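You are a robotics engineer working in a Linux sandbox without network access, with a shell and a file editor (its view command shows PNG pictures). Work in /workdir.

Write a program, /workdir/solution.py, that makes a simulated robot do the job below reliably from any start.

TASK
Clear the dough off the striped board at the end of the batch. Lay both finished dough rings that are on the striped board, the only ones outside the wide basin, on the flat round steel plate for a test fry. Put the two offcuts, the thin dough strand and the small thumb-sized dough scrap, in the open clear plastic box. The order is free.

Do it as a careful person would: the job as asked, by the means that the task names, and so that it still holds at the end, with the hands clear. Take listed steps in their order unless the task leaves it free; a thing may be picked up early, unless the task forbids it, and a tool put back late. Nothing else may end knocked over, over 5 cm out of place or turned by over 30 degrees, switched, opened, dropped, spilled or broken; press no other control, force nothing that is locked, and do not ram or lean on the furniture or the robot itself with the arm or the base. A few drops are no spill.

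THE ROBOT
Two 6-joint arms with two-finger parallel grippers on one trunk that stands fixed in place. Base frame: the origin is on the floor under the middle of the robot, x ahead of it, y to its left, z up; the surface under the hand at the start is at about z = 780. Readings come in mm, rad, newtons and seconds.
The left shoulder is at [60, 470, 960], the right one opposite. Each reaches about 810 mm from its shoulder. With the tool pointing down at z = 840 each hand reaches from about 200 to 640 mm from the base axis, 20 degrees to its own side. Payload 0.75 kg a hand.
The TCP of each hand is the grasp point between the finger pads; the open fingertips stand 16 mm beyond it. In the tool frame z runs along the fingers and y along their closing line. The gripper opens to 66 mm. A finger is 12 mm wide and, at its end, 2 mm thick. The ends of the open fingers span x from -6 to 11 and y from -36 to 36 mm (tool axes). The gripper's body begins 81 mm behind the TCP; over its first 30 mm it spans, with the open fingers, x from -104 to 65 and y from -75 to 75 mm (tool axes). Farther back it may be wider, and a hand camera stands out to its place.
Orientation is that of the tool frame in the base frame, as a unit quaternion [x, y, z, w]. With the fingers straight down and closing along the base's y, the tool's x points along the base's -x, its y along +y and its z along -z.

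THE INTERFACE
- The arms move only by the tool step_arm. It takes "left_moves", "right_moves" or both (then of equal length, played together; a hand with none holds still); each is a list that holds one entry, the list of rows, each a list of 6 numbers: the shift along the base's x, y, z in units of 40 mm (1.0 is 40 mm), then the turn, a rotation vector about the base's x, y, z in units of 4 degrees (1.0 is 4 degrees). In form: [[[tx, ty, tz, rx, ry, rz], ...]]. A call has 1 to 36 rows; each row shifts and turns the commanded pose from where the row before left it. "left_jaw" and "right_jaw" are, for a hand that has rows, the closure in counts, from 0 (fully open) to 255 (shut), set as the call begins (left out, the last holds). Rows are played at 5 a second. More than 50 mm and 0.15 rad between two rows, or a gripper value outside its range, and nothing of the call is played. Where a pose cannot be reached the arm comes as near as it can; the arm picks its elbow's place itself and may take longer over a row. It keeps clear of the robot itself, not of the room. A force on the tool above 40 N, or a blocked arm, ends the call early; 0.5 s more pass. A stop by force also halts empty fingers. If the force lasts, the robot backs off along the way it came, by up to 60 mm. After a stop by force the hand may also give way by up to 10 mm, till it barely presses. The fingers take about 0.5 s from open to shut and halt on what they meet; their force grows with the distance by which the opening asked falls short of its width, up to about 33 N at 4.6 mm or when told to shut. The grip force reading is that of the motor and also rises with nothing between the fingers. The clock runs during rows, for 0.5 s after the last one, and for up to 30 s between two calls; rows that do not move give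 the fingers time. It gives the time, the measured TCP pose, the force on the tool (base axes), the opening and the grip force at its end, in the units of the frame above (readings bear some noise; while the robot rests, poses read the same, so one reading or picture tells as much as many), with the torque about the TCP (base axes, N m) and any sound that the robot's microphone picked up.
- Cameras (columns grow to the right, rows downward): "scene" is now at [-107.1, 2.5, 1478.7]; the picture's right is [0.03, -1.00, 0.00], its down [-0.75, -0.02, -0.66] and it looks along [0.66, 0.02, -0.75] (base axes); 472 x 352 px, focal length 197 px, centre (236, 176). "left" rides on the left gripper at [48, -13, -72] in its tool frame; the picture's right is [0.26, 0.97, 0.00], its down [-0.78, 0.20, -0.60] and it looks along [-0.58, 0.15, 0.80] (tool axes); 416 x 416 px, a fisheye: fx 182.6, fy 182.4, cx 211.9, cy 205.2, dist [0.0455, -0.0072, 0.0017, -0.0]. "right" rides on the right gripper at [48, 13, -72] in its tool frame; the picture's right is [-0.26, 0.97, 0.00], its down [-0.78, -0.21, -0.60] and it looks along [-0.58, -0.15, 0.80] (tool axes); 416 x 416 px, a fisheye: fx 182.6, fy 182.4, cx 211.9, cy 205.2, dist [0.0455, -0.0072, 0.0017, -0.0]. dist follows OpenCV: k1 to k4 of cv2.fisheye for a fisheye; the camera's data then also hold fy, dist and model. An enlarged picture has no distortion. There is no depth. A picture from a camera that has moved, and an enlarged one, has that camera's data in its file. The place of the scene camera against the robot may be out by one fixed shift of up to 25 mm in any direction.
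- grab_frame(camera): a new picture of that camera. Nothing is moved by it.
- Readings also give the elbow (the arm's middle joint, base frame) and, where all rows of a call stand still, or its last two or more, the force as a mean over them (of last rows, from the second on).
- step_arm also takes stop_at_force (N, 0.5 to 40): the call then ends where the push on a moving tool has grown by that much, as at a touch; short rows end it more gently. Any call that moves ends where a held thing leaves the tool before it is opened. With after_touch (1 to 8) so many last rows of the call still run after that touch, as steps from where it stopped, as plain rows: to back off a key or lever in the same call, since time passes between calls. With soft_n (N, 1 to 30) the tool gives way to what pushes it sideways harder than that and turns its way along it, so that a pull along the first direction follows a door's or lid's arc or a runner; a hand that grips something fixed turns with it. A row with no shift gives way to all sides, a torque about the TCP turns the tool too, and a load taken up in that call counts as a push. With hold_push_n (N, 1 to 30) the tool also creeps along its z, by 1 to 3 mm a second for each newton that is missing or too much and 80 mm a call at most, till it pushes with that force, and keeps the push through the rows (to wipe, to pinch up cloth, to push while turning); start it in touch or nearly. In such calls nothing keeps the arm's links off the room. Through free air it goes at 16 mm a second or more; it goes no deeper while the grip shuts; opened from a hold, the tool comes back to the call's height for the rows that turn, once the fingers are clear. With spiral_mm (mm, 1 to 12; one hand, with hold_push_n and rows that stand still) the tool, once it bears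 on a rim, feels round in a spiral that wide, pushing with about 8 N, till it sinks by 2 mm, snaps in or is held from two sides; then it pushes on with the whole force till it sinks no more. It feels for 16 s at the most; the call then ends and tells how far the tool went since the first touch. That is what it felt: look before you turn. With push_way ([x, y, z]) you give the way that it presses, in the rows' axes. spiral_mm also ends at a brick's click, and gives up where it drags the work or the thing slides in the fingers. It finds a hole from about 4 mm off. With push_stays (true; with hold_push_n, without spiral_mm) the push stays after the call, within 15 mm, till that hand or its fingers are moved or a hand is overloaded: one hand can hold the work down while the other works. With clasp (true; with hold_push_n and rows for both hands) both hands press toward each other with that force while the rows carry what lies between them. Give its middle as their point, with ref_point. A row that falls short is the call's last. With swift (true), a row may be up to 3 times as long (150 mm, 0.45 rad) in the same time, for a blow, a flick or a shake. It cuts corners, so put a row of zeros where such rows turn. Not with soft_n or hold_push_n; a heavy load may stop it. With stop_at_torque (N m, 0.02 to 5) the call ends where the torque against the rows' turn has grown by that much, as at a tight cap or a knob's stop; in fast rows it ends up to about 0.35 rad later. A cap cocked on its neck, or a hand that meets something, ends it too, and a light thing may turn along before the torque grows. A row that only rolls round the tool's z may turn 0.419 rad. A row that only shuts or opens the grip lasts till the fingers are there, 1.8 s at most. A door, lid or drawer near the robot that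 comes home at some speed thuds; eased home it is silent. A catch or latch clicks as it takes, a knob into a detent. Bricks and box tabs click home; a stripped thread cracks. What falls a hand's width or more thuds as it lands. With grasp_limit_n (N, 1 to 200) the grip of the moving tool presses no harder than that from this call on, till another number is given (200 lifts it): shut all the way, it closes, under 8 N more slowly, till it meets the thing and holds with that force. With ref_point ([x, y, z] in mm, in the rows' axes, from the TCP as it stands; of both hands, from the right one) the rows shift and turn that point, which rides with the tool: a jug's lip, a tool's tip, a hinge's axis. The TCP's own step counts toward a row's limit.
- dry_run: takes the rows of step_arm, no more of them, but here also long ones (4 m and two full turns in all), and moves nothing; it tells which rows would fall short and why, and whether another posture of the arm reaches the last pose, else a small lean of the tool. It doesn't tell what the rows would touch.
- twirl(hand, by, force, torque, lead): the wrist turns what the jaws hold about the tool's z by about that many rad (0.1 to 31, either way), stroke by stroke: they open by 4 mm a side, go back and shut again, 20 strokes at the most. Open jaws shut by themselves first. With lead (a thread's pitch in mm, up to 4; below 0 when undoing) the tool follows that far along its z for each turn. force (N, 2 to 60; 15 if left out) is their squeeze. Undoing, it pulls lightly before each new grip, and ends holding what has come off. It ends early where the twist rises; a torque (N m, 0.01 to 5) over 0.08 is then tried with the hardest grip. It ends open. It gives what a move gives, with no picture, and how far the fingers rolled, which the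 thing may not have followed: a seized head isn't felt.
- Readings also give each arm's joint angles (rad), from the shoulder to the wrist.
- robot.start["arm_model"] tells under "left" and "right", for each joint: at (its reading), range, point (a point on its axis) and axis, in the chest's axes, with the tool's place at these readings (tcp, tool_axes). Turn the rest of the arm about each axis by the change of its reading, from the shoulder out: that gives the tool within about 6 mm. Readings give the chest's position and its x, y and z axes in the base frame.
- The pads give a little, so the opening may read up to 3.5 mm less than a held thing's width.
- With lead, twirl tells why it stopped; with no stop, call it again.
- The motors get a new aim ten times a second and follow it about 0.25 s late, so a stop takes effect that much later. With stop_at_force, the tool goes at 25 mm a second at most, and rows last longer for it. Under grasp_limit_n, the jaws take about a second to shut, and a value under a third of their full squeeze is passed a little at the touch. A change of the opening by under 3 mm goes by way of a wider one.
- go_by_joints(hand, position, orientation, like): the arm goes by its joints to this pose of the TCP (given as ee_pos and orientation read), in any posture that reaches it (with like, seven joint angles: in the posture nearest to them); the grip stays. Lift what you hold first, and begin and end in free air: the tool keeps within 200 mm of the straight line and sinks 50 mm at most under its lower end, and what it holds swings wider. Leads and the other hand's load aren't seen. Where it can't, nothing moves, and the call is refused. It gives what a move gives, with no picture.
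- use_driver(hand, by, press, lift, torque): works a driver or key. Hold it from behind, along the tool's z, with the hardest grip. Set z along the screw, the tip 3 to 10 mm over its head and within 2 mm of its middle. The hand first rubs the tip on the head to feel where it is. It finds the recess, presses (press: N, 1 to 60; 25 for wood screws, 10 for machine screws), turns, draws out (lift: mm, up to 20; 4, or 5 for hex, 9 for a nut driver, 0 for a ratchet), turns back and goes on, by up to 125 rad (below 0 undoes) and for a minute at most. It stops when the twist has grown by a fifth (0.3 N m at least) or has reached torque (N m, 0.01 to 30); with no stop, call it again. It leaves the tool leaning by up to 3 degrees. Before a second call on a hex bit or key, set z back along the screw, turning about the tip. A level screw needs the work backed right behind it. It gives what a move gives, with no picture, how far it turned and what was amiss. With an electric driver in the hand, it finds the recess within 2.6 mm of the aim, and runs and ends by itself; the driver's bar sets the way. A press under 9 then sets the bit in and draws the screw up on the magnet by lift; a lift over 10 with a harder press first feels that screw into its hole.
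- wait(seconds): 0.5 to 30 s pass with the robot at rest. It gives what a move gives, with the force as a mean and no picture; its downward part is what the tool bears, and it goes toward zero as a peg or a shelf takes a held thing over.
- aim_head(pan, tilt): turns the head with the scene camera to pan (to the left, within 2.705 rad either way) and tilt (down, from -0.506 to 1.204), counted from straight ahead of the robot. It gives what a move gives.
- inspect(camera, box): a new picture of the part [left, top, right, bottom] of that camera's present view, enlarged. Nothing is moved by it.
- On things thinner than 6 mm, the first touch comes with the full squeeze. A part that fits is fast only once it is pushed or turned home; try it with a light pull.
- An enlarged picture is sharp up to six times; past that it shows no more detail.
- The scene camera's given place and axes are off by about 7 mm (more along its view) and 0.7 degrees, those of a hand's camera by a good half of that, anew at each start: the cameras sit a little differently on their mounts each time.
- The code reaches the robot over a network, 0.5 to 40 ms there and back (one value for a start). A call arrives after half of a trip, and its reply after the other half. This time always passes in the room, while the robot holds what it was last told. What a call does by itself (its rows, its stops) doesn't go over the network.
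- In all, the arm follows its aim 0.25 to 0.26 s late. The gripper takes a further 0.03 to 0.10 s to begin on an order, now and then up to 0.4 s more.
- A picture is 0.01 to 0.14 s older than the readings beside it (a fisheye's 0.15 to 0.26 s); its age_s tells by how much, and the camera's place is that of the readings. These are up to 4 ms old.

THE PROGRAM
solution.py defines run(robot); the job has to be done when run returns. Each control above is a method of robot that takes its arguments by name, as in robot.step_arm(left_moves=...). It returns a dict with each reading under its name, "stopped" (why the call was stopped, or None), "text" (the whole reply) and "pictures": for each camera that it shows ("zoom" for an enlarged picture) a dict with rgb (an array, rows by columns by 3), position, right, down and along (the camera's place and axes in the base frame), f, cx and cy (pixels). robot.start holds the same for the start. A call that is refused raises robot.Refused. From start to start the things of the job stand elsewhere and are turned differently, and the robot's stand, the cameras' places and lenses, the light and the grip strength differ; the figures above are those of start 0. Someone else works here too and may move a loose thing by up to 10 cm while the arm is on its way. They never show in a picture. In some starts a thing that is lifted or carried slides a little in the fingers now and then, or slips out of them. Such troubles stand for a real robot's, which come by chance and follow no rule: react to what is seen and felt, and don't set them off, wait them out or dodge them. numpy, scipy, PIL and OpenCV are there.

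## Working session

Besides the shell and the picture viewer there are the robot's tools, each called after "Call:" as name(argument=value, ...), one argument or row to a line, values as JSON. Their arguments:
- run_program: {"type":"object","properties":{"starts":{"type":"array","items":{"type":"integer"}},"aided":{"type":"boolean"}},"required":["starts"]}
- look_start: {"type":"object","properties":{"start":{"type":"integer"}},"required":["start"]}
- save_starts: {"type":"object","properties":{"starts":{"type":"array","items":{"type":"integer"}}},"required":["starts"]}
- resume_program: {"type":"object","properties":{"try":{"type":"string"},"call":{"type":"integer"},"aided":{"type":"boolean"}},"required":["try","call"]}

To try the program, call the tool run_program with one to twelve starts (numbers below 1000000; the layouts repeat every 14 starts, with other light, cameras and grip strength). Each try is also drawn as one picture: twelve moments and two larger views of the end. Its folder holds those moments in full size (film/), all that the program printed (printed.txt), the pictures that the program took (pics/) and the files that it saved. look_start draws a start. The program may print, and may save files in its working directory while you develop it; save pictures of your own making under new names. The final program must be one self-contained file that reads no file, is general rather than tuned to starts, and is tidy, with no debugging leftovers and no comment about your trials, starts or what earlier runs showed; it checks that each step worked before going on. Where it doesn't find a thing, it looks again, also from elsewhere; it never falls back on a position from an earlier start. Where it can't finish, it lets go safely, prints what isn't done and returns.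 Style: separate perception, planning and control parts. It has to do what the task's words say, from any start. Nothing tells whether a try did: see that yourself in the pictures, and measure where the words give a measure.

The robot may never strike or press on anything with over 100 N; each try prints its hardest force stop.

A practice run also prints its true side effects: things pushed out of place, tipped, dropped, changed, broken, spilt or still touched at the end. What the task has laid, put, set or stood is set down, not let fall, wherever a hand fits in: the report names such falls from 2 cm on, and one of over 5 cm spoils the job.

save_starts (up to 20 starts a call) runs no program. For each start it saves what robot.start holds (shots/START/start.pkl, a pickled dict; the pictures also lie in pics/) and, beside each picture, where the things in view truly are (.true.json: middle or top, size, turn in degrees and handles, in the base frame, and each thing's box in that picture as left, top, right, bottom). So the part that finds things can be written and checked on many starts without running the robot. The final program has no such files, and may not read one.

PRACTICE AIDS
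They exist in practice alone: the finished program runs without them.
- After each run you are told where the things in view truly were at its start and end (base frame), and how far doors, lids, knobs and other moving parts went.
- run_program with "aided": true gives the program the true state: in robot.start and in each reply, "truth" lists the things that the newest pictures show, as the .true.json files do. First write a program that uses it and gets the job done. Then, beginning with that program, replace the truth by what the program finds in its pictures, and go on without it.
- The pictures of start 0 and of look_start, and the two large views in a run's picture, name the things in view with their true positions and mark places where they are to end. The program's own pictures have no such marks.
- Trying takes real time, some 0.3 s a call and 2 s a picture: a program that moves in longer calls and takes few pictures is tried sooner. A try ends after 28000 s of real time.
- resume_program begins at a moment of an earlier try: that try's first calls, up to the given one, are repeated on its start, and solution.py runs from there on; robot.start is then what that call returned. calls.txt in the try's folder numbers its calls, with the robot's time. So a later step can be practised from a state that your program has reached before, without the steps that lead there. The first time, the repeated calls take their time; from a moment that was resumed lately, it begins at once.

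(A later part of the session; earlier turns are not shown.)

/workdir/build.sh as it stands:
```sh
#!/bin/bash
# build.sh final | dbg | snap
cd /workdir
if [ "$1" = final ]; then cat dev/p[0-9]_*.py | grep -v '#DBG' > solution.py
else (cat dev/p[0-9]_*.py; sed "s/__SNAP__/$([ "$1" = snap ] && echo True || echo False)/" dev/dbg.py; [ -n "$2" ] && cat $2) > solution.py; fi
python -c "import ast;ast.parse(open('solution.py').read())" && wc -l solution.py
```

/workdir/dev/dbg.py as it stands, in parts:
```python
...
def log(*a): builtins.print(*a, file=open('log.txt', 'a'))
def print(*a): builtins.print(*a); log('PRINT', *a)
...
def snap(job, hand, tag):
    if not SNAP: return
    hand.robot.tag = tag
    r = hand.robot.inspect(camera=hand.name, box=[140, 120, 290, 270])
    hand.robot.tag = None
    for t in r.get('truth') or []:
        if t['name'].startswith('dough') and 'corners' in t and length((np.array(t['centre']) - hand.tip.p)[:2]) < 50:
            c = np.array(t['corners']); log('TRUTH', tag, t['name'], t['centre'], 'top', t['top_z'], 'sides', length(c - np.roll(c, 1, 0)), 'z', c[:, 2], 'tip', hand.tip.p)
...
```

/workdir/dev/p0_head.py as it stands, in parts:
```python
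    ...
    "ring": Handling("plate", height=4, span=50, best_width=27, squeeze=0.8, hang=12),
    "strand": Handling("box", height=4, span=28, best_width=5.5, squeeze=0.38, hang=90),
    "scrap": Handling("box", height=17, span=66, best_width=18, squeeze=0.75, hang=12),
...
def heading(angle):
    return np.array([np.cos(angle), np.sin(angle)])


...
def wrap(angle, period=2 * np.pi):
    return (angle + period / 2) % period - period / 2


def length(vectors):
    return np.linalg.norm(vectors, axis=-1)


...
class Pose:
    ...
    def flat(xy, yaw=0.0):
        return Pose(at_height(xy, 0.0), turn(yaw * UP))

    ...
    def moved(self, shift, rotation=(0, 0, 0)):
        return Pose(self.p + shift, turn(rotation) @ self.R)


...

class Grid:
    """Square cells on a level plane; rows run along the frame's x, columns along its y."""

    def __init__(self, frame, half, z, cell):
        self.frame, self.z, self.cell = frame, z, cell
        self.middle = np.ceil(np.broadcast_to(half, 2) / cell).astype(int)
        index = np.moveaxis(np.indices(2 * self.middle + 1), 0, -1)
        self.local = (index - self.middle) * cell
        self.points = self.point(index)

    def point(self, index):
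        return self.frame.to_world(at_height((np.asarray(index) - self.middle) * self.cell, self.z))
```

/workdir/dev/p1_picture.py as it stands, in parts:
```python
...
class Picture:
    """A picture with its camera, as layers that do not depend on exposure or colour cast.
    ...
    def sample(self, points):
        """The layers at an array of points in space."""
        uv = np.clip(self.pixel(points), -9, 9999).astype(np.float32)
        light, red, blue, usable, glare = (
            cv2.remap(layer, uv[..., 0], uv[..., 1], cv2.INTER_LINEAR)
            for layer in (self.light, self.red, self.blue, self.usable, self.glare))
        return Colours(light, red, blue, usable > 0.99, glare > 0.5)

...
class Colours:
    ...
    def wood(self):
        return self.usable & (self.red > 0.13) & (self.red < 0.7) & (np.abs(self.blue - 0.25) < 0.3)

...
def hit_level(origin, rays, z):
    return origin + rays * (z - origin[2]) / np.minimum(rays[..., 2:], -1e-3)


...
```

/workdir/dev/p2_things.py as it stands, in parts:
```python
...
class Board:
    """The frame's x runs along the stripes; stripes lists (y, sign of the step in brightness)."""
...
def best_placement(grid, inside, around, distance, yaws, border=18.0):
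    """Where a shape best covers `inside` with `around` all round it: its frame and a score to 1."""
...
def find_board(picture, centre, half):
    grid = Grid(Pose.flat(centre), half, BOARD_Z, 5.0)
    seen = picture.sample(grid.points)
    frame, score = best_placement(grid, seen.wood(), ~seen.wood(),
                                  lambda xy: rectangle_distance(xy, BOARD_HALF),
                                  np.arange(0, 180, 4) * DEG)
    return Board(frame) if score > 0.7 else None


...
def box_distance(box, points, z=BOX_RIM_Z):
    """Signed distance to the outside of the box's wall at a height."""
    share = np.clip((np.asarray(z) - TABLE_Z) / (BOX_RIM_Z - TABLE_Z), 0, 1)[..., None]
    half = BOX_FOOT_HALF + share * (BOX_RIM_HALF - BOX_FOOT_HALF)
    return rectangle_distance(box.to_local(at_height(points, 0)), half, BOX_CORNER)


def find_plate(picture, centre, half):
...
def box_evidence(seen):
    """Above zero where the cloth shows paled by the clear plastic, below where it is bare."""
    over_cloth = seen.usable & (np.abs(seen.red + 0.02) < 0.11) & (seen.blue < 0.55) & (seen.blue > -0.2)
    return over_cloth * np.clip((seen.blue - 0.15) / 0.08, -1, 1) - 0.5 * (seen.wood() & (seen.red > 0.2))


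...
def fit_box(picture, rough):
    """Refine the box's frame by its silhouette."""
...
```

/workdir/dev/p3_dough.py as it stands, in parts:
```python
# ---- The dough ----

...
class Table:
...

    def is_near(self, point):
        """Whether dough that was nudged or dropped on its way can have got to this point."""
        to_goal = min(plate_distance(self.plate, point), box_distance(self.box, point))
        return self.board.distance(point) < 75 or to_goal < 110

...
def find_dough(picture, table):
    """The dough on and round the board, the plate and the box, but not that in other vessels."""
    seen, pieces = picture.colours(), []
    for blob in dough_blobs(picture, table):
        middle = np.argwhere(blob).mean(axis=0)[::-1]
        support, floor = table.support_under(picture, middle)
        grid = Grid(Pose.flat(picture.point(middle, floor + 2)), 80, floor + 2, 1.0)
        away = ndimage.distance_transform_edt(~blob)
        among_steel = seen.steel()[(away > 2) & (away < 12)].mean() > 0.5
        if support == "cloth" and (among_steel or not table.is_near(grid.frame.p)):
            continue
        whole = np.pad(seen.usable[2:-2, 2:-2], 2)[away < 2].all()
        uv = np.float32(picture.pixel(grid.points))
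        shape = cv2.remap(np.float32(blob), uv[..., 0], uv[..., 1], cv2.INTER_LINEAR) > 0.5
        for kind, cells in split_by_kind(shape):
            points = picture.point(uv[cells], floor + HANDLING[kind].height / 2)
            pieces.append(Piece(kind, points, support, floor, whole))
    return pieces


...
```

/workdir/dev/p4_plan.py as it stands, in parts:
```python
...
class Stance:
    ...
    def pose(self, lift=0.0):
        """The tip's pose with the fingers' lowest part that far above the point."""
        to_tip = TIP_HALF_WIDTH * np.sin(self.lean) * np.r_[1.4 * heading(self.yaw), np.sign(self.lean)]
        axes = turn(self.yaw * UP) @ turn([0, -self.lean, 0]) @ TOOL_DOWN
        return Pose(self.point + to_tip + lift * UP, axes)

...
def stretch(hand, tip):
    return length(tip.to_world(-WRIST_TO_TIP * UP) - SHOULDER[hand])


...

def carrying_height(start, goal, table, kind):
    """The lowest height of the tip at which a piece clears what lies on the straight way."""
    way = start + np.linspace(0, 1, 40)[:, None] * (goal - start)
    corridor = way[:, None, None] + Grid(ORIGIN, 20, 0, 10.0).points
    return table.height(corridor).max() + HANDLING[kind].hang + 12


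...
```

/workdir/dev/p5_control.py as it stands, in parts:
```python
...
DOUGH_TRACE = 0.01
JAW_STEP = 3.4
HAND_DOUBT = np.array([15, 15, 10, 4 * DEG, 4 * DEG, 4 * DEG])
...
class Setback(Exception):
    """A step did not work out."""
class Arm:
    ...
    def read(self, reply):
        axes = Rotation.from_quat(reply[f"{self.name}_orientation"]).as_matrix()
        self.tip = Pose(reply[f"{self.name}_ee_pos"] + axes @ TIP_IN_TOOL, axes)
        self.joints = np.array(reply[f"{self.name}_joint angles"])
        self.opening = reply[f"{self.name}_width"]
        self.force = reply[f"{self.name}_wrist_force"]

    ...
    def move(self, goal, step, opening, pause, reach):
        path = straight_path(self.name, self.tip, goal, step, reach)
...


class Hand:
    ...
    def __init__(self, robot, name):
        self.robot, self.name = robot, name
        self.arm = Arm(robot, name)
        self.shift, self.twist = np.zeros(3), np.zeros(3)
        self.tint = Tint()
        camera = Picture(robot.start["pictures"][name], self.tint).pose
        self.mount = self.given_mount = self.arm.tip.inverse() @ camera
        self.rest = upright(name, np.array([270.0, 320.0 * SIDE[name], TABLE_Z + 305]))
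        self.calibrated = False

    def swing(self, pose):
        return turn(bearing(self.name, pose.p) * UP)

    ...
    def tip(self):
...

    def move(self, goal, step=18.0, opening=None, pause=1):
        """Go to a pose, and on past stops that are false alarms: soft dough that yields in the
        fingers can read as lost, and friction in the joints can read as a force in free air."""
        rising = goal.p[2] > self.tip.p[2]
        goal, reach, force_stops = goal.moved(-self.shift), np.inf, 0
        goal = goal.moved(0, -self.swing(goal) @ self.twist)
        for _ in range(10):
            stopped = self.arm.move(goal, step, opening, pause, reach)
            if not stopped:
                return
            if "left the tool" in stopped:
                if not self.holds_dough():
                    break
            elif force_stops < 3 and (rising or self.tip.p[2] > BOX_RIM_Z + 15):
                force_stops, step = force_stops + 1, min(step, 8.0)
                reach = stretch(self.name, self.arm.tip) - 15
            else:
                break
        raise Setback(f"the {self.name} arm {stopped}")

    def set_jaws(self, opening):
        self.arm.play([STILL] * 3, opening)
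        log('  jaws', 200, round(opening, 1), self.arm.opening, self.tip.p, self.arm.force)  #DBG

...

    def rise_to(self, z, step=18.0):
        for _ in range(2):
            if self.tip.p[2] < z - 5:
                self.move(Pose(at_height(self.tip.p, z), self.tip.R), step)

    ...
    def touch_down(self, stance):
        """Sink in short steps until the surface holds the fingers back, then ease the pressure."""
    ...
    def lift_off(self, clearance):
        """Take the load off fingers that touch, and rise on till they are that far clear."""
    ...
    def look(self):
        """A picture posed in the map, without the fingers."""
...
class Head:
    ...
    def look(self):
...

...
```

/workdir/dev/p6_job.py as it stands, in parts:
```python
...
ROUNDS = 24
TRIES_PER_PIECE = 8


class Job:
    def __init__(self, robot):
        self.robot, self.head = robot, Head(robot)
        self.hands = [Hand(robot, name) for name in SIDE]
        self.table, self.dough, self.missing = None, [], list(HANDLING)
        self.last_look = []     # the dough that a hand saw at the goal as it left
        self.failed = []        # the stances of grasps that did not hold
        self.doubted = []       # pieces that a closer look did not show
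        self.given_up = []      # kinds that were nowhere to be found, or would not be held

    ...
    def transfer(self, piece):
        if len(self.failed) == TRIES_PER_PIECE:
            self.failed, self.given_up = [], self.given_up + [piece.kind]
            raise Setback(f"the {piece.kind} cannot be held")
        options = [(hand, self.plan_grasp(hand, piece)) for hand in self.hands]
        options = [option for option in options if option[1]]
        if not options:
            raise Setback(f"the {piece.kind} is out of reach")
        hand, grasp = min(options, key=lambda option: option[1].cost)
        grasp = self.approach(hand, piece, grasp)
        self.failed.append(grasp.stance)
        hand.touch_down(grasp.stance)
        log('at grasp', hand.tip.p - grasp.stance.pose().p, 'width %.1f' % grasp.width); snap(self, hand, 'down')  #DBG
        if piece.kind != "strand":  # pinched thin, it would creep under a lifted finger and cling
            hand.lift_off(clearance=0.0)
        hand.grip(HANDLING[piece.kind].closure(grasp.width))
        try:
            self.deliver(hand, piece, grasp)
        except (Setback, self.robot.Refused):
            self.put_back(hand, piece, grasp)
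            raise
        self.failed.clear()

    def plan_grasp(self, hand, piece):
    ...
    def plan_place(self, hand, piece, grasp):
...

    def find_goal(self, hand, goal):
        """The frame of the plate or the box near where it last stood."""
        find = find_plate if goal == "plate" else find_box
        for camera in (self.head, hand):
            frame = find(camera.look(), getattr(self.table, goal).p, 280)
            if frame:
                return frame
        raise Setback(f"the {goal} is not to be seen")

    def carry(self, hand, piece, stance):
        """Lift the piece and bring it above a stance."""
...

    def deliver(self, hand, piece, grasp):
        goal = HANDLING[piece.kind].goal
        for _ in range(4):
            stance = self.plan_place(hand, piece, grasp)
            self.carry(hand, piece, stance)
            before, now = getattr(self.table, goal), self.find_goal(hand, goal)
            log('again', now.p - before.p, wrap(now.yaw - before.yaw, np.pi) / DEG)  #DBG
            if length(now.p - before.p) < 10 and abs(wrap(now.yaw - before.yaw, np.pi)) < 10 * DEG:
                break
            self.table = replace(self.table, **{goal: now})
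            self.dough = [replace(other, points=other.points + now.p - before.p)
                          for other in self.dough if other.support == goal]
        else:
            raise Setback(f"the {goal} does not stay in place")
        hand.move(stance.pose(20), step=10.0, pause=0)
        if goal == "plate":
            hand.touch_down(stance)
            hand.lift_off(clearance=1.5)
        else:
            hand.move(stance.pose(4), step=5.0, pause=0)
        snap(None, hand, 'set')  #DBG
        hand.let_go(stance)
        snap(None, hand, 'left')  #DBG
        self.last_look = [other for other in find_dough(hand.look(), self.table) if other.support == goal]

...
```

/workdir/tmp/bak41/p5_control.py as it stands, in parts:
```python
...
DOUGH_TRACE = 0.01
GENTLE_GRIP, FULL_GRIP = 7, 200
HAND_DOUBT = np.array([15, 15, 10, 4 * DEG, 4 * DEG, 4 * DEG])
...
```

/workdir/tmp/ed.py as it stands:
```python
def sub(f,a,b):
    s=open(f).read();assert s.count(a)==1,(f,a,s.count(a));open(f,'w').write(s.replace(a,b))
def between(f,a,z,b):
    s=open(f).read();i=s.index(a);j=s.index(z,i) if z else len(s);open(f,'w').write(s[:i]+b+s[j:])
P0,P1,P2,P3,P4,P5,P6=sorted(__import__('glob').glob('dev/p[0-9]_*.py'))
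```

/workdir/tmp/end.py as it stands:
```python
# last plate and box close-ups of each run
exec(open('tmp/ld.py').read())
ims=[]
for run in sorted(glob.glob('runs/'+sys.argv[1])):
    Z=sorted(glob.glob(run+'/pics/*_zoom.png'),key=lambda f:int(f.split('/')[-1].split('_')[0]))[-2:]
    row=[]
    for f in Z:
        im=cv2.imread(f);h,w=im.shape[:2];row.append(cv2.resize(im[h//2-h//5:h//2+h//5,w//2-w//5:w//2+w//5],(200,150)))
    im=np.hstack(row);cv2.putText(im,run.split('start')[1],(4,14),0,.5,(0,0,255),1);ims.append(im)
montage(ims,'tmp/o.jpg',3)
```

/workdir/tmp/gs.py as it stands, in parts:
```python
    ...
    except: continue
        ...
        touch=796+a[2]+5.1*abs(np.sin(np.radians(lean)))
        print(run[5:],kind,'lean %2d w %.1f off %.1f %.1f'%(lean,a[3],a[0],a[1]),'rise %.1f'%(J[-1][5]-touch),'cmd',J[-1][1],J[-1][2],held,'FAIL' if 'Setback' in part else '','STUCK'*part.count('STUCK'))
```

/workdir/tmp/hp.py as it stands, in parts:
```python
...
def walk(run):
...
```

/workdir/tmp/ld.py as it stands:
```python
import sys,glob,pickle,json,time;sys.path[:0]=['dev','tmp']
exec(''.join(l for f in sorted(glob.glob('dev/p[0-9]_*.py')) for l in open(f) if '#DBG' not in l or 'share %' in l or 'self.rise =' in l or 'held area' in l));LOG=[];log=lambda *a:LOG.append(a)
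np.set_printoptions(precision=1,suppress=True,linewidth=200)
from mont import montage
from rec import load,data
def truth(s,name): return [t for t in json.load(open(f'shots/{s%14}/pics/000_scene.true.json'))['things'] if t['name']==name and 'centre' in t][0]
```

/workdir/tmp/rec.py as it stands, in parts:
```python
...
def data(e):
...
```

```bash
cd /workdir && cat > tmp/e.py <<'E'
exec(open('tmp/ed.py').read())
old=open('tmp/bak41/p5_control.py').read()
between(P5,'    def set_jaws','    def rise_to',old[old.index('    def set_jaws'):old.index('    def rise_to')])
sub(P5,'JAW_STEP = 3.4','GENTLE_GRIP, FULL_GRIP = 7, 200')
sub(P0,'squeeze=0.38','squeeze=0.37')
sub('tmp/gs.py',"'cmd',J[-1][1],J[-1][2]","'cmd',J[0][1],[j[2] for j in J]")
E
python tmp/e.py
python - <<'E'
import glob,numpy as np
H=[]
for run in glob.glob('runs/04[138]*')+glob.glob('runs/033*'):
    for part in open(run+'/log.txt').read().split('===== ring')[1:]:
        part=part.split('=====')[0]
        if 'again' in part:
            t=[l for l in part.split('again')[1].split('jaws')[0].split('\n') if 'touch' in l]
            if t: H.append(float(t[-1].split()[1]))
print(len(H),np.percentile(H,[0,5,25,50,75,95,100]))
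E
cat > tmp/hb2.py <<'E'
exec(open('tmp/ld.py').read());exec(open('tmp/hp.py').read())
import multiprocessing as mp
cv2.setNumThreads(1)
def cover(picture,box):
    grid = Grid(box, BOX_RIM_HALF + 60, BOX_RIM_Z, 2.0)
    seen=picture.sample(grid.points);ev = box_evidence(seen)
    heights = np.linspace(TABLE_Z + 2, BOX_RIM_Z, 4)[:, None,None]
    d=box_distance(box,hit_level(picture.pose.p,(grid.points-picture.pose.p)[None],heights[...,None]),heights).min(axis=0)
    return (ev[d<-8]>0).mean(),(ev[d<-8]<0).mean(),(ev[(d>8)&(d<30)]>0).mean()
def one(run):
    o=[];rng=np.random.default_rng(1)
    for i,e,h,T in walk(run):
        if e['name']=='grab_frame' and length((h.tip.p-T.box.p)[:2])<40 and h.tip.p[2]<1000:
            p=h.look() if e['kw']['camera']==h.name else Picture(data(e));row=[]
            for d in (0,25,50,95):
                F=Pose.flat(T.box.p[:2]+d*heading(rng.uniform(0,7)),T.box.yaw);q=fit_box(p,F)
                row+=[length(q.p-F.p)]+([abs(wrap(q.yaw-F.yaw,np.pi))/DEG,*cover(p,q)] if d==0 else [])
            o.append((e['kw']['camera']=='scene',run[5:],i,h.tip.p[2],*row))
    return o
with mp.Pool() as P: O=sum(P.map(one,sum([sorted(glob.glob('runs/'+a)) for a in sys.argv[1:]],[])),[])
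np.set_printoptions(precision=2)
for g in (True,False):
    A=[o for o in O if o[0]==g];print('scene' if g else 'hand',len(A))
    for n,r in zip('z d0 yaw pos neg outpos d25 d50 d95'.split(),np.percentile([a[3:] for a in A],[0,10,50,90,100],axis=0).T): print(' ',n,r)
    for a in sorted(A,key=lambda a:-a[4])[:5]: print(a[1:3],np.array(a[3:]))
E
python tmp/hb2.py '043*' '033*' '048_start[24]*' '048_start30*' '041_start4*' 2>&1 | tail -32
```

```text
64 [-3.3   -1.785 -0.1    0.7    1.075  2.385  4.1  ]
scene 47
  z [863.91 869.49 873.81 952.35 956.12]
  d0 [ 0.    2.5   5.86 12.42 16.37]
  yaw [0.   0.03 0.49 1.43 4.28]
  pos [0.79 0.92 0.96 1.   1.  ]
  neg [0.   0.   0.02 0.04 0.06]
  outpos [0.   0.02 0.08 0.17 0.23]
  d25 [17.41 19.03 21.66 25.6  29.69]
  d50 [39.13 41.   50.05 51.03 52.81]
  d95 [50.19 84.06 93.79 98.07 99.65]
('048_start309', 129) [949.79  16.37   0.85   1.     0.     0.09  18.92  51.57  83.07]
('033_start218', 126) [915.77  13.05   0.     0.96   0.04   0.09  19.36  50.86  84.71]
('048_start218', 129) [949.49  12.68   1.3    0.99   0.01   0.08  19.1   50.55  85.63]
('048_start218', 219) [869.52  12.58   0.64   0.93   0.05   0.14  17.41  39.61  98.86]
('043_start218', 176) [953.76  12.45   1.23   1.     0.     0.08  19.14  50.26  85.58]
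hand 47
  z [858.17 860.6  861.91 863.27 930.62]
  d0 [ 0.58  1.4   3.67 19.25 31.57]
  yaw [ 0.01  0.11  2.16 11.27 22.9 ]
  pos [0.56 0.66 0.71 0.8  0.9 ]
  neg [0.01 0.01 0.03 0.07 0.11]
  outpos [0.07 0.12 0.2  0.25 0.5 ]
  d25 [ 5.32 10.72 22.89 30.11 69.6 ]
  d50 [ 5.58 44.5  49.99 61.67 79.68]
  d95 [ 39.1   49.77  65.12  88.93 107.97]
('043_start6', 151) [862.79  31.57  10.64   0.84   0.06   0.38  22.38  79.68  47.13]
('041_start459', 289) [862.34  31.49  14.03   0.79   0.03   0.27  49.11  43.92  64.53]
('043_start459', 182) [863.66  29.18  15.96   0.81   0.04   0.28  47.04  50.52  66.88]
('041_start407', 132) [861.72  21.86  12.22   0.85   0.05   0.08  11.13  67.32  75.81]
('041_start407', 167) [861.04  19.54   2.35   0.67   0.1    0.2   42.6   40.14  76.31]
```

```bash
cd /workdir && cat > tmp/e.py <<'E'
exec(open('tmp/ed.py').read())
sub(P5,'''            elif force_stops < 3 and (rising or self.tip.p[2] > BOX_RIM_Z + 15):
                force_stops, step = force_stops + 1, min(step, 8.0)
                reach = stretch(self.name, self.arm.tip) - 15
            else:
                break
''','''                continue
            step, reach = min(step, 8.0), min(reach, stretch(self.name, self.arm.tip)) - 15
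            if reach < 535 or not (rising or self.tip.p[2] > BOX_RIM_Z + 15):
                break
''')
sub(P5,'goal, reach, force_stops = goal.moved(-self.shift), np.inf, 0','goal, reach = goal.moved(-self.shift), np.inf')
sub(P5,"and friction in the joints can read as a force in free air.","and friction in a stretched arm can read as a force in free air.")
sub(P2,'''    frame, score = best_placement(grid, seen.wood(), ~seen.wood(),
''','''    frame, score = best_placement(grid, seen.wood() + 0.5 * ~seen.usable, ~seen.wood() - 0.5 * ~seen.usable,
''')
sub(P2,"    return Board(frame) if score > 0.7","    log('  board score %.2f' % score)  #DBG\n    return Board(frame) if score > 0.7")
sub(P2,'''# ---- The dough ----''','') if '# ---- The dough ----' in open(P2).read() else 0
sub(P3,'''    def is_near(self''','''    def board_has_moved(self, picture):
        now = find_board(picture, self.board.frame.p, 300)
        log('board again', now and now.frame.p - self.board.frame.p, now and wrap(now.frame.yaw - self.board.frame.yaw, np.pi) / DEG)  #DBG
        return now is not None and not coincide(now.frame, self.board.frame, 15)

    def goal_has_moved(self, picture, goal):
        now = fit_box(picture, self.box) if goal == "box" else find_plate(picture, self.plate.p, 280)
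        log('again', now and now.p - getattr(self, goal).p, now and wrap(now.yaw - getattr(self, goal).yaw, np.pi) / DEG)  #DBG
        return now is None or not coincide(now, getattr(self, goal), 10)

    def is_near(self''')
sub(P0,'''class Grid:''','''def coincide(frame, other, tolerance):
    """Whether two flat frames give the same place for a thing that looks alike from either end."""
    return length(frame.p - other.p) < tolerance and abs(wrap(frame.yaw - other.yaw, np.pi)) < 10 * DEG


class Grid:''')
between(P6,'    def find_goal','    def carry','''    def follow_goal(self, hand, goal):
        """Find the plate or the box anew, near where it last stood."""
        find, before = find_plate if goal == "plate" else find_box, getattr(self.table, goal)
        now = find(self.head.look(), before.p, 280) or find(hand.look(), before.p, 280)
        if now is None:
            raise Setback(f"the {goal} is not to be seen")
        log('MOVED', goal, now.p - before.p)  #DBG
        self.table = replace(self.table, **{goal: now})
        self.dough = [replace(other, points=other.points + now.p - before.p)
                      for other in self.dough if other.support == goal]

''')
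between(P6,'    def deliver',"        snap(None, hand, 'set')",'''    def lower(self, hand, goal, stance):
        """Go down in stages, and back up if the goal is moved; tells whether the hand arrived."""
        top = hand.tip.p[2]
        for z in LOWERING_STAGES[goal]:
            if self.table.goal_has_moved(self.head.look(), goal):
                hand.rise_to(top, step=10.0)
                return False
            hand.move(stance.at(z), step=8.0, pause=0)
        if goal == "plate":
            hand.touch_down(stance)
            hand.lift_off(clearance=1.5)
        else:
            hand.move(stance.pose(4), step=5.0, pause=0)
        return True

    def deliver(self, hand, piece, grasp):
        goal = HANDLING[piece.kind].goal
        for _ in range(4):
            stance = self.plan_place(hand, piece, grasp)
            self.carry(hand, piece, stance)
            if self.lower(hand, goal, stance):
                break
            self.follow_goal(hand, goal)
        else:
            raise Setback(f"the {goal} does not stay in place")
''')
sub(P6,'TRIES_PER_PIECE = 8','''TRIES_PER_PIECE = 8
LOWERING_STAGES = {"plate": (PLATE_RIM_Z + 2, PLATE_FLOOR_Z + 12),
                   "box": (BOX_RIM_Z + 9, BOX_RIM_Z - 10, BOX_FLOOR_Z + 16)}''')
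sub(P6,'''        if len(self.failed) == TRIES_PER_PIECE:
            self.failed, self.given_up = [], self.given_up + [piece.kind]
            raise Setback(f"the {piece.kind} cannot be held")
''','''        self.tries += 1
        if self.tries > TRIES_PER_PIECE:
            self.tries, self.given_up = 0, self.given_up + [piece.kind]
            raise Setback(f"too many tries with the {piece.kind}")
''')
sub(P6,'        self.failed.clear()\n','        self.tries, self.failed = 0, []\n')
sub(P6,'        self.failed = []        #','        self.tries = 0          # with the present piece\n        self.failed = []        #')
sub(P6,'''        self.failed.append(grasp.stance)
''','''        if self.table.board_has_moved(self.head.look()):
            hand.forget_pose()
            raise Setback("the board has been moved")
        self.failed.append(grasp.stance)
''')
sub(P5,'''        self.shift, self.twist = np.zeros(3), np.zeros(3)
''','''        self.forget_pose()
''')
sub(P5,'''    def swing(self''','''    def forget_pose(self):
        self.shift, self.twist = np.zeros(3), np.zeros(3)

    def swing(self''')
E
python tmp/e.py; head -5 dev/p3_dough.py; tail -4 dev/p2_things.py; ./build.sh dbg
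```

```text
# ---- The dough ----

@dataclass
class Table:
    board: Board
    return placed(minimize(mismatch, start[0], method="Nelder-Mead",
                           options={"initial_simplex": start, "xatol": 0.3, "fatol": 1.0}).x)


1524 solution.py
```

Call:
run_program(
  starts=[312,1000,1001,1002,1003,1004],
)

```text
start 312: the program ran to its end; ended at 287 s after 253 calls; force stops 0; side effects: none; picture: runs/051_start312/film.png
truly, at the start (base frame, mm): steel plate top [350.0, 220.0, 784.0], turned -90.0 degrees; dough ring middle [430.0, 60.0, 798.0]; dough strand middle [491.0, -90.0, 798.0]; food box middle [264.0, -160.0, 810.0], turned 109.0 degrees; dough scrap middle [448.0, -171.0, 804.0]; steel plate middle [350.0, 220.0, 792.0], turned -90.0 degrees; pail lid middle [551.0, 469.0, 1048.0], turned -90.0 degrees; striped board middle [490.0, -57.0, 788.0], turned -90.0 degrees; white pail middle [551.0, 469.0, 916.0], turned -90.0 degrees; pail handle middle [486.0, 552.0, 982.0], turned to -0.0 degrees (shut 0.0, open 200.0); small steel dish middle [724.0, 350.0, 869.0], turned -90.0 degrees; small steel tin lid middle [723.0, 354.0, 846.0], turned -90.0 degrees; small steel tin middle [723.0, 354.0, 815.0], turned -90.0 degrees
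truly, at the end (base frame, mm): dough ring middle [324.0, 221.0, 786.0]; steel plate top [350.0, 220.0, 784.0], turned -90.0 degrees; dough ring middle [377.0, 214.0, 786.0]; dough strand middle [268.0, -173.0, 787.0]; food box middle [264.0, -160.0, 810.0], turned 109.0 degrees; dough scrap middle [253.0, -146.0, 792.0]; pail lid middle [551.0, 469.0, 1048.0], turned -90.0 degrees; pail handle middle [486.0, 552.0, 982.0], turned to -0.0 degrees (shut 0.0, open 200.0); steel plate middle [350.0, 220.0, 792.0], turned -90.0 degrees; lid middle [350.0, -520.0, 798.0], turned -90.0 degrees; white pail middle [551.0, 469.0, 916.0], turned -90.0 degrees; bottle cap middle [290.0, 750.0, 1028.0], turned -90.0 degrees; hanging ring middle [487.0, 105.0, 785.0], turned to -0.4 degrees (shut -1.0, open 100.0)
truly, parts that move: pail handle turns from 0 (shut) to 200 (open) degrees: -0 at the start, -0 to -0 on the way, -0 at the end; hanging ring turns from -1 (shut) to 100 (open) degrees: -0.4 at the start, -0.5 to -0.4 on the way, -0.4 at the end
Setback: the scrap is not in the fingers
Setback: the scrap is not in the fingers

start 1000: the program ran to its end; ended at 220 s after 196 calls; force stops 0; side effects: none; picture: runs/051_start1000/film.png
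truly, at the start (base frame, mm): steel plate top [350.0, 220.0, 784.0], turned -90.0 degrees; dough ring middle [430.0, 60.0, 798.0]; dough strand middle [491.0, -90.0, 798.0]; food box middle [264.0, -194.0, 810.0], turned -84.0 degrees; dough scrap middle [448.0, -171.0, 804.0]; steel plate middle [350.0, 220.0, 792.0], turned -90.0 degrees; striped board middle [490.0, -57.0, 788.0], turned -90.0 degrees; pail lid middle [550.0, 470.0, 1048.0], turned -90.0 degrees; white pail middle [550.0, 470.0, 916.0], turned -90.0 degrees; pail handle middle [486.0, 552.0, 982.0], turned to -0.0 degrees (shut 0.0, open 200.0); small steel dish middle [724.0, 350.0, 869.0], turned -90.0 degrees; small steel tin lid middle [723.0, 355.0, 846.0], turned -90.0 degrees; lid middle [350.0, -520.0, 798.0], turned -90.0 degrees; small steel tin middle [723.0, 355.0, 815.0], turned -90.0 degrees
truly, at the end (base frame, mm): dough ring middle [320.0, 229.0, 786.0]; steel plate top [350.0, 220.0, 784.0], turned -90.0 degrees; dough ring middle [382.0, 218.0, 786.0]; dough strand middle [263.0, -227.0, 787.0]; food box middle [265.0, -195.0, 810.0], turned -84.0 degrees; dough scrap middle [267.0, -177.0, 793.0]; pail lid middle [550.0, 470.0, 1048.0], turned -90.0 degrees; pail handle middle [486.0, 552.0, 982.0], turned to -0.0 degrees (shut 0.0, open 200.0); steel plate middle [350.0, 220.0, 792.0], turned -90.0 degrees; lid middle [350.0, -520.0, 798.0], turned -90.0 degrees; white pail middle [550.0, 470.0, 916.0], turned -90.0 degrees; hanging ring middle [487.0, 105.0, 785.0], turned to -0.4 degrees (shut -1.0, open 100.0)
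truly, parts that move: pail handle turns from 0 (shut) to 200 (open) degrees: -0 at the start, -0 to -0 on the way, -0 at the end; hanging ring turns from -1 (shut) to 100 (open) degrees: -0.4 at the start, -0.4 to -0.4 on the way, -0.4 at the end

start 1001: the program ran to its end; ended at 235 s after 201 calls; force stops 0; side effects: none; picture: runs/051_start1001/film.png
truly, at the start (base frame, mm): steel plate top [350.0, 220.0, 784.0], turned -90.0 degrees; dough ring middle [430.0, 60.0, 798.0]; dough strand middle [491.0, -90.0, 798.0]; food box middle [276.0, -220.0, 810.0], turned -109.0 degrees; dough scrap middle [448.0, -171.0, 804.0]; steel plate middle [350.0, 220.0, 792.0], turned -90.0 degrees; striped board middle [490.0, -57.0, 788.0], turned -90.0 degrees
truly, at the end (base frame, mm): dough ring middle [321.0, 226.0, 786.0]; steel plate top [350.0, 220.0, 784.0], turned -90.0 degrees; dough ring middle [372.0, 207.0, 786.0]; dough strand middle [262.0, -240.0, 788.0]; food box middle [276.0, -220.0, 810.0], turned -109.0 degrees; dough scrap middle [286.0, -207.0, 793.0]; pail lid middle [551.0, 469.0, 1048.0], turned -90.0 degrees; pail handle middle [486.0, 552.0, 982.0], turned to -0.0 degrees (shut 0.0, open 200.0); steel plate middle [350.0, 220.0, 792.0], turned -90.0 degrees; lid middle [350.0, -520.0, 798.0], turned -90.0 degrees; white pail middle [551.0, 469.0, 916.0], turned -90.0 degrees; hanging ring middle [487.0, 105.0, 785.0], turned to -0.4 degrees (shut -1.0, open 100.0)
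truly, parts that move: pail handle turns from 0 (shut) to 200 (open) degrees: -0 at the start, -0 to -0 on the way, -0 at the end; hanging ring turns from -1 (shut) to 100 (open) degrees: -0.4 at the start, -0.4 to -0.4 on the way, -0.4 at the end
Setback: the board has been moved

start 1002: the program ran to its end; ended at 211 s after 189 calls; force stops 0; side effects: none; picture: runs/051_start1002/film.png
truly, at the start (base frame, mm): steel plate top [350.0, 220.0, 784.0], turned -90.0 degrees; dough ring middle [430.0, 60.0, 798.0]; dough strand middle [491.0, -90.0, 798.0]; food box middle [264.0, -142.0, 810.0], turned -86.0 degrees; dough scrap middle [448.0, -171.0, 804.0]; steel plate middle [350.0, 220.0, 792.0], turned -90.0 degrees; striped board middle [490.0, -57.0, 788.0], turned -90.0 degrees; pail lid middle [550.0, 470.0, 1048.0], turned -90.0 degrees; white pail middle [550.0, 470.0, 916.0], turned -90.0 degrees; pail handle middle [486.0, 552.0, 982.0], turned to -0.0 degrees (shut 0.0, open 200.0); small steel dish middle [724.0, 350.0, 869.0], turned -90.0 degrees; small steel tin lid middle [723.0, 355.0, 846.0], turned -90.0 degrees; dough lump middle [730.0, -162.0, 812.0]; small steel tin middle [723.0, 355.0, 815.0], turned -90.0 degrees
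truly, at the end (base frame, mm): dough ring middle [322.0, 229.0, 786.0]; steel plate top [350.0, 220.0, 784.0], turned -90.0 degrees; dough ring middle [371.0, 207.0, 786.0]; dough strand middle [257.0, -166.0, 786.0]; food box middle [264.0, -142.0, 810.0], turned -86.0 degrees; dough scrap middle [263.0, -124.0, 793.0]; pail lid middle [550.0, 470.0, 1048.0], turned -90.0 degrees; pail handle middle [486.0, 552.0, 982.0], turned to -0.0 degrees (shut 0.0, open 200.0); steel plate middle [350.0, 220.0, 792.0], turned -90.0 degrees; lid middle [350.0, -520.0, 798.0], turned -90.0 degrees; white pail middle [550.0, 470.0, 916.0], turned -90.0 degrees; bottle cap middle [290.0, 750.0, 1028.0], turned -90.0 degrees; hanging ring middle [487.0, 105.0, 785.0], turned to -0.4 degrees (shut -1.0, open 100.0)
truly, parts that move: pail handle turns from 0 (shut) to 200 (open) degrees: -0 at the start, -0 to -0 on the way, -0 at the end; hanging ring turns from -1 (shut) to 100 (open) degrees: -0.4 at the start, -0.4 to -0.4 on the way, -0.4 at the end

start 1003: the program ran to its end; ended at 250 s after 218 calls; force stops 0; side effects: none; picture: runs/051_start1003/film.png
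truly, at the start (base frame, mm): steel plate top [350.0, 220.0, 784.0], turned -90.0 degrees; dough ring middle [430.0, 60.0, 798.0]; dough strand middle [491.0, -90.0, 798.0]; food box middle [263.0, -140.0, 810.0], turned 98.0 degrees; dough scrap middle [448.0, -171.0, 804.0]; steel plate middle [350.0, 220.0, 792.0], turned -90.0 degrees; striped board middle [490.0, -57.0, 788.0], turned -90.0 degrees; pail lid middle [550.0, 470.0, 1048.0], turned -90.0 degrees; white pail middle [550.0, 470.0, 916.0], turned -90.0 degrees; pail handle middle [486.0, 552.0, 982.0], turned to -0.0 degrees (shut 0.0, open 200.0); small steel dish middle [724.0, 350.0, 869.0], turned -90.0 degrees; small steel tin lid middle [723.0, 355.0, 846.0], turned -90.0 degrees; dough lump middle [730.0, -162.0, 812.0]; small steel tin middle [723.0, 355.0, 815.0], turned -90.0 degrees
truly, at the end (base frame, mm): dough ring middle [331.0, 229.0, 786.0]; steel plate top [350.0, 220.0, 784.0], turned -90.0 degrees; dough ring middle [380.0, 203.0, 786.0]; dough strand middle [263.0, -154.0, 786.0]; food box middle [263.0, -140.0, 810.0], turned 98.0 degrees; dough scrap middle [261.0, -121.0, 793.0]; pail lid middle [550.0, 470.0, 1048.0], turned -90.0 degrees; pail handle middle [486.0, 552.0, 982.0], turned to -0.0 degrees (shut 0.0, open 200.0); steel plate middle [350.0, 220.0, 792.0], turned -90.0 degrees; lid middle [350.0, -520.0, 798.0], turned -90.0 degrees; white pail middle [550.0, 470.0, 916.0], turned -90.0 degrees; hanging ring middle [487.0, 105.0, 785.0], turned to -0.4 degrees (shut -1.0, open 100.0)
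truly, parts that move: pail handle turns from 0 (shut) to 200 (open) degrees: -0 at the start, -0 to -0 on the way, -0 at the end; hanging ring turns from -1 (shut) to 100 (open) degrees: -0.4 at the start, -0.4 to -0.4 on the way, -0.4 at the end
Setback: the ring is not in the fingers

start 1004: the program ran to its end; ended at 232 s after 206 calls; force stops 0; side effects: none; picture: runs/051_start1004/film.png
truly, at the start (base frame, mm): dough ring middle [510.0, 60.0, 798.0]; steel plate top [350.0, 220.0, 784.0], turned -90.0 degrees; dough ring middle [430.0, 60.0, 798.0]; dough strand middle [491.0, -90.0, 798.0]; food box middle [285.0, -7.0, 810.0], turned 178.0 degrees; dough scrap middle [448.0, -171.0, 804.0]; pail lid middle [551.0, 469.0, 1048.0], turned -90.0 degrees; pail handle middle [486.0, 552.0, 982.0], turned to -0.0 degrees (shut 0.0, open 200.0); white pail middle [551.0, 469.0, 916.0], turned -90.0 degrees; striped board middle [490.0, -57.0, 788.0], turned -90.0 degrees; hanging ring middle [487.0, 105.0, 785.0], turned to -0.4 degrees (shut -1.0, open 100.0); steel plate middle [350.0, 220.0, 792.0], turned -90.0 degrees; bottle cap middle [290.0, 750.0, 1028.0], turned -90.0 degrees; small steel dish middle [724.0, 350.0, 869.0], turned -90.0 degrees
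truly, at the end (base frame, mm): dough ring middle [322.0, 228.0, 786.0]; steel plate top [350.0, 220.0, 784.0], turned -90.0 degrees; dough ring middle [368.0, 203.0, 786.0]; dough strand middle [296.0, 0.0, 787.0]; food box middle [285.0, -7.0, 810.0], turned 178.0 degrees; dough scrap middle [272.0, -7.0, 794.0]; pail lid middle [551.0, 469.0, 1048.0], turned -90.0 degrees; pail handle middle [486.0, 552.0, 982.0], turned to -0.0 degrees (shut 0.0, open 200.0); steel plate middle [350.0, 220.0, 792.0], turned -90.0 degrees; white pail middle [551.0, 469.0, 916.0], turned -90.0 degrees; lid middle [350.0, -520.0, 798.0], turned -90.0 degrees; hanging ring middle [487.0, 105.0, 785.0], turned to -0.4 degrees (shut -1.0, open 100.0)
truly, parts that move: pail handle turns from 0 (shut) to 200 (open) degrees: -0 at the start, -0 to -0 on the way, -0 at the end; hanging ring turns from -1 (shut) to 100 (open) degrees: -0.4 at the start, -0.4 to -0.4 on the way, -0.4 at the end
```

```bash
cd /workdir && cat > tmp/sum.sh <<'E'
cd /workdir
grep -E 'STUCK|MOVED|failed|thud|reach' runs/$1*/log.txt | cut -c6-120 | uniq -c
for k in 'box score' 'plate score' 'board score' share; do grep -h "$k" runs/$1*/log.txt | sort | head -3 | xargs; done
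python - $1 <<'P'
import glob,re,sys,numpy as np
for key in ('again','board again'):
    V=[[float(x) for x in re.findall(r'-?\d+\.?\d*(?:e[-+]\d+)?',l)] or [99]*4 for f in glob.glob('runs/%s*/log.txt'%sys.argv[1]) for l in open(f) if l.startswith(key)]
    V=np.array(V);print(key,len(V),np.sort(np.hypot(V[:,0],V[:,1]))[-5:].round(1),np.sort(abs(V[:,3]))[-3:].round(1))
P
python tmp/gs.py ring,strand,scrap "$1*" | grep -E 'FAIL|STUCK' | cut -c1-140
python tmp/end.py "$1*"
E
bash tmp/sum.sh 051
```

```text
      1 051_start1000/log.txt:STUCK
      1 051_start1004/log.txt:STUCK
box score 0.78 box score 0.79 box score 0.82
plate score 0.70 plate score 0.73 plate score 0.74
board score 0.79 board score 0.81 board score 0.82
share 0.78 165 share 0.78 234 share 0.80 214
again 60 [2.5 2.5 2.5 2.6 2.8] [1.5 1.7 2. ]
board again 28 [ 8.3 12.4 13.5 14.7 15.7] [6.  6.2 6.2]
051_start1000 strand lean  9 w 5.9 off 3.2 1.1 rise -0.1 cmd 2.2 [1.3] [60.5, 65.5]  STUCK
051_start1003 ring lean 11 w 22.1 off 0.8 1.5 rise 0.6 cmd 17.6 [17.3] [0.0] FAIL 
051_start1004 strand lean  7 w 5.4 off 1.0 -0.7 rise 0.7 cmd 2.0 [1.8] [88.75, 97.5]  STUCK
051_start312 scrap lean  0 w 22.0 off -0.3 1.3 rise 0.0 cmd 16.5 [20.0, 16.5] [20.0, 0.0] FAIL 
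051_start312 scrap lean  0 w 19.9 off 0.6 0.8 rise -0.1 cmd 14.9 [15.1] [12.25, 0.0] FAIL 
```

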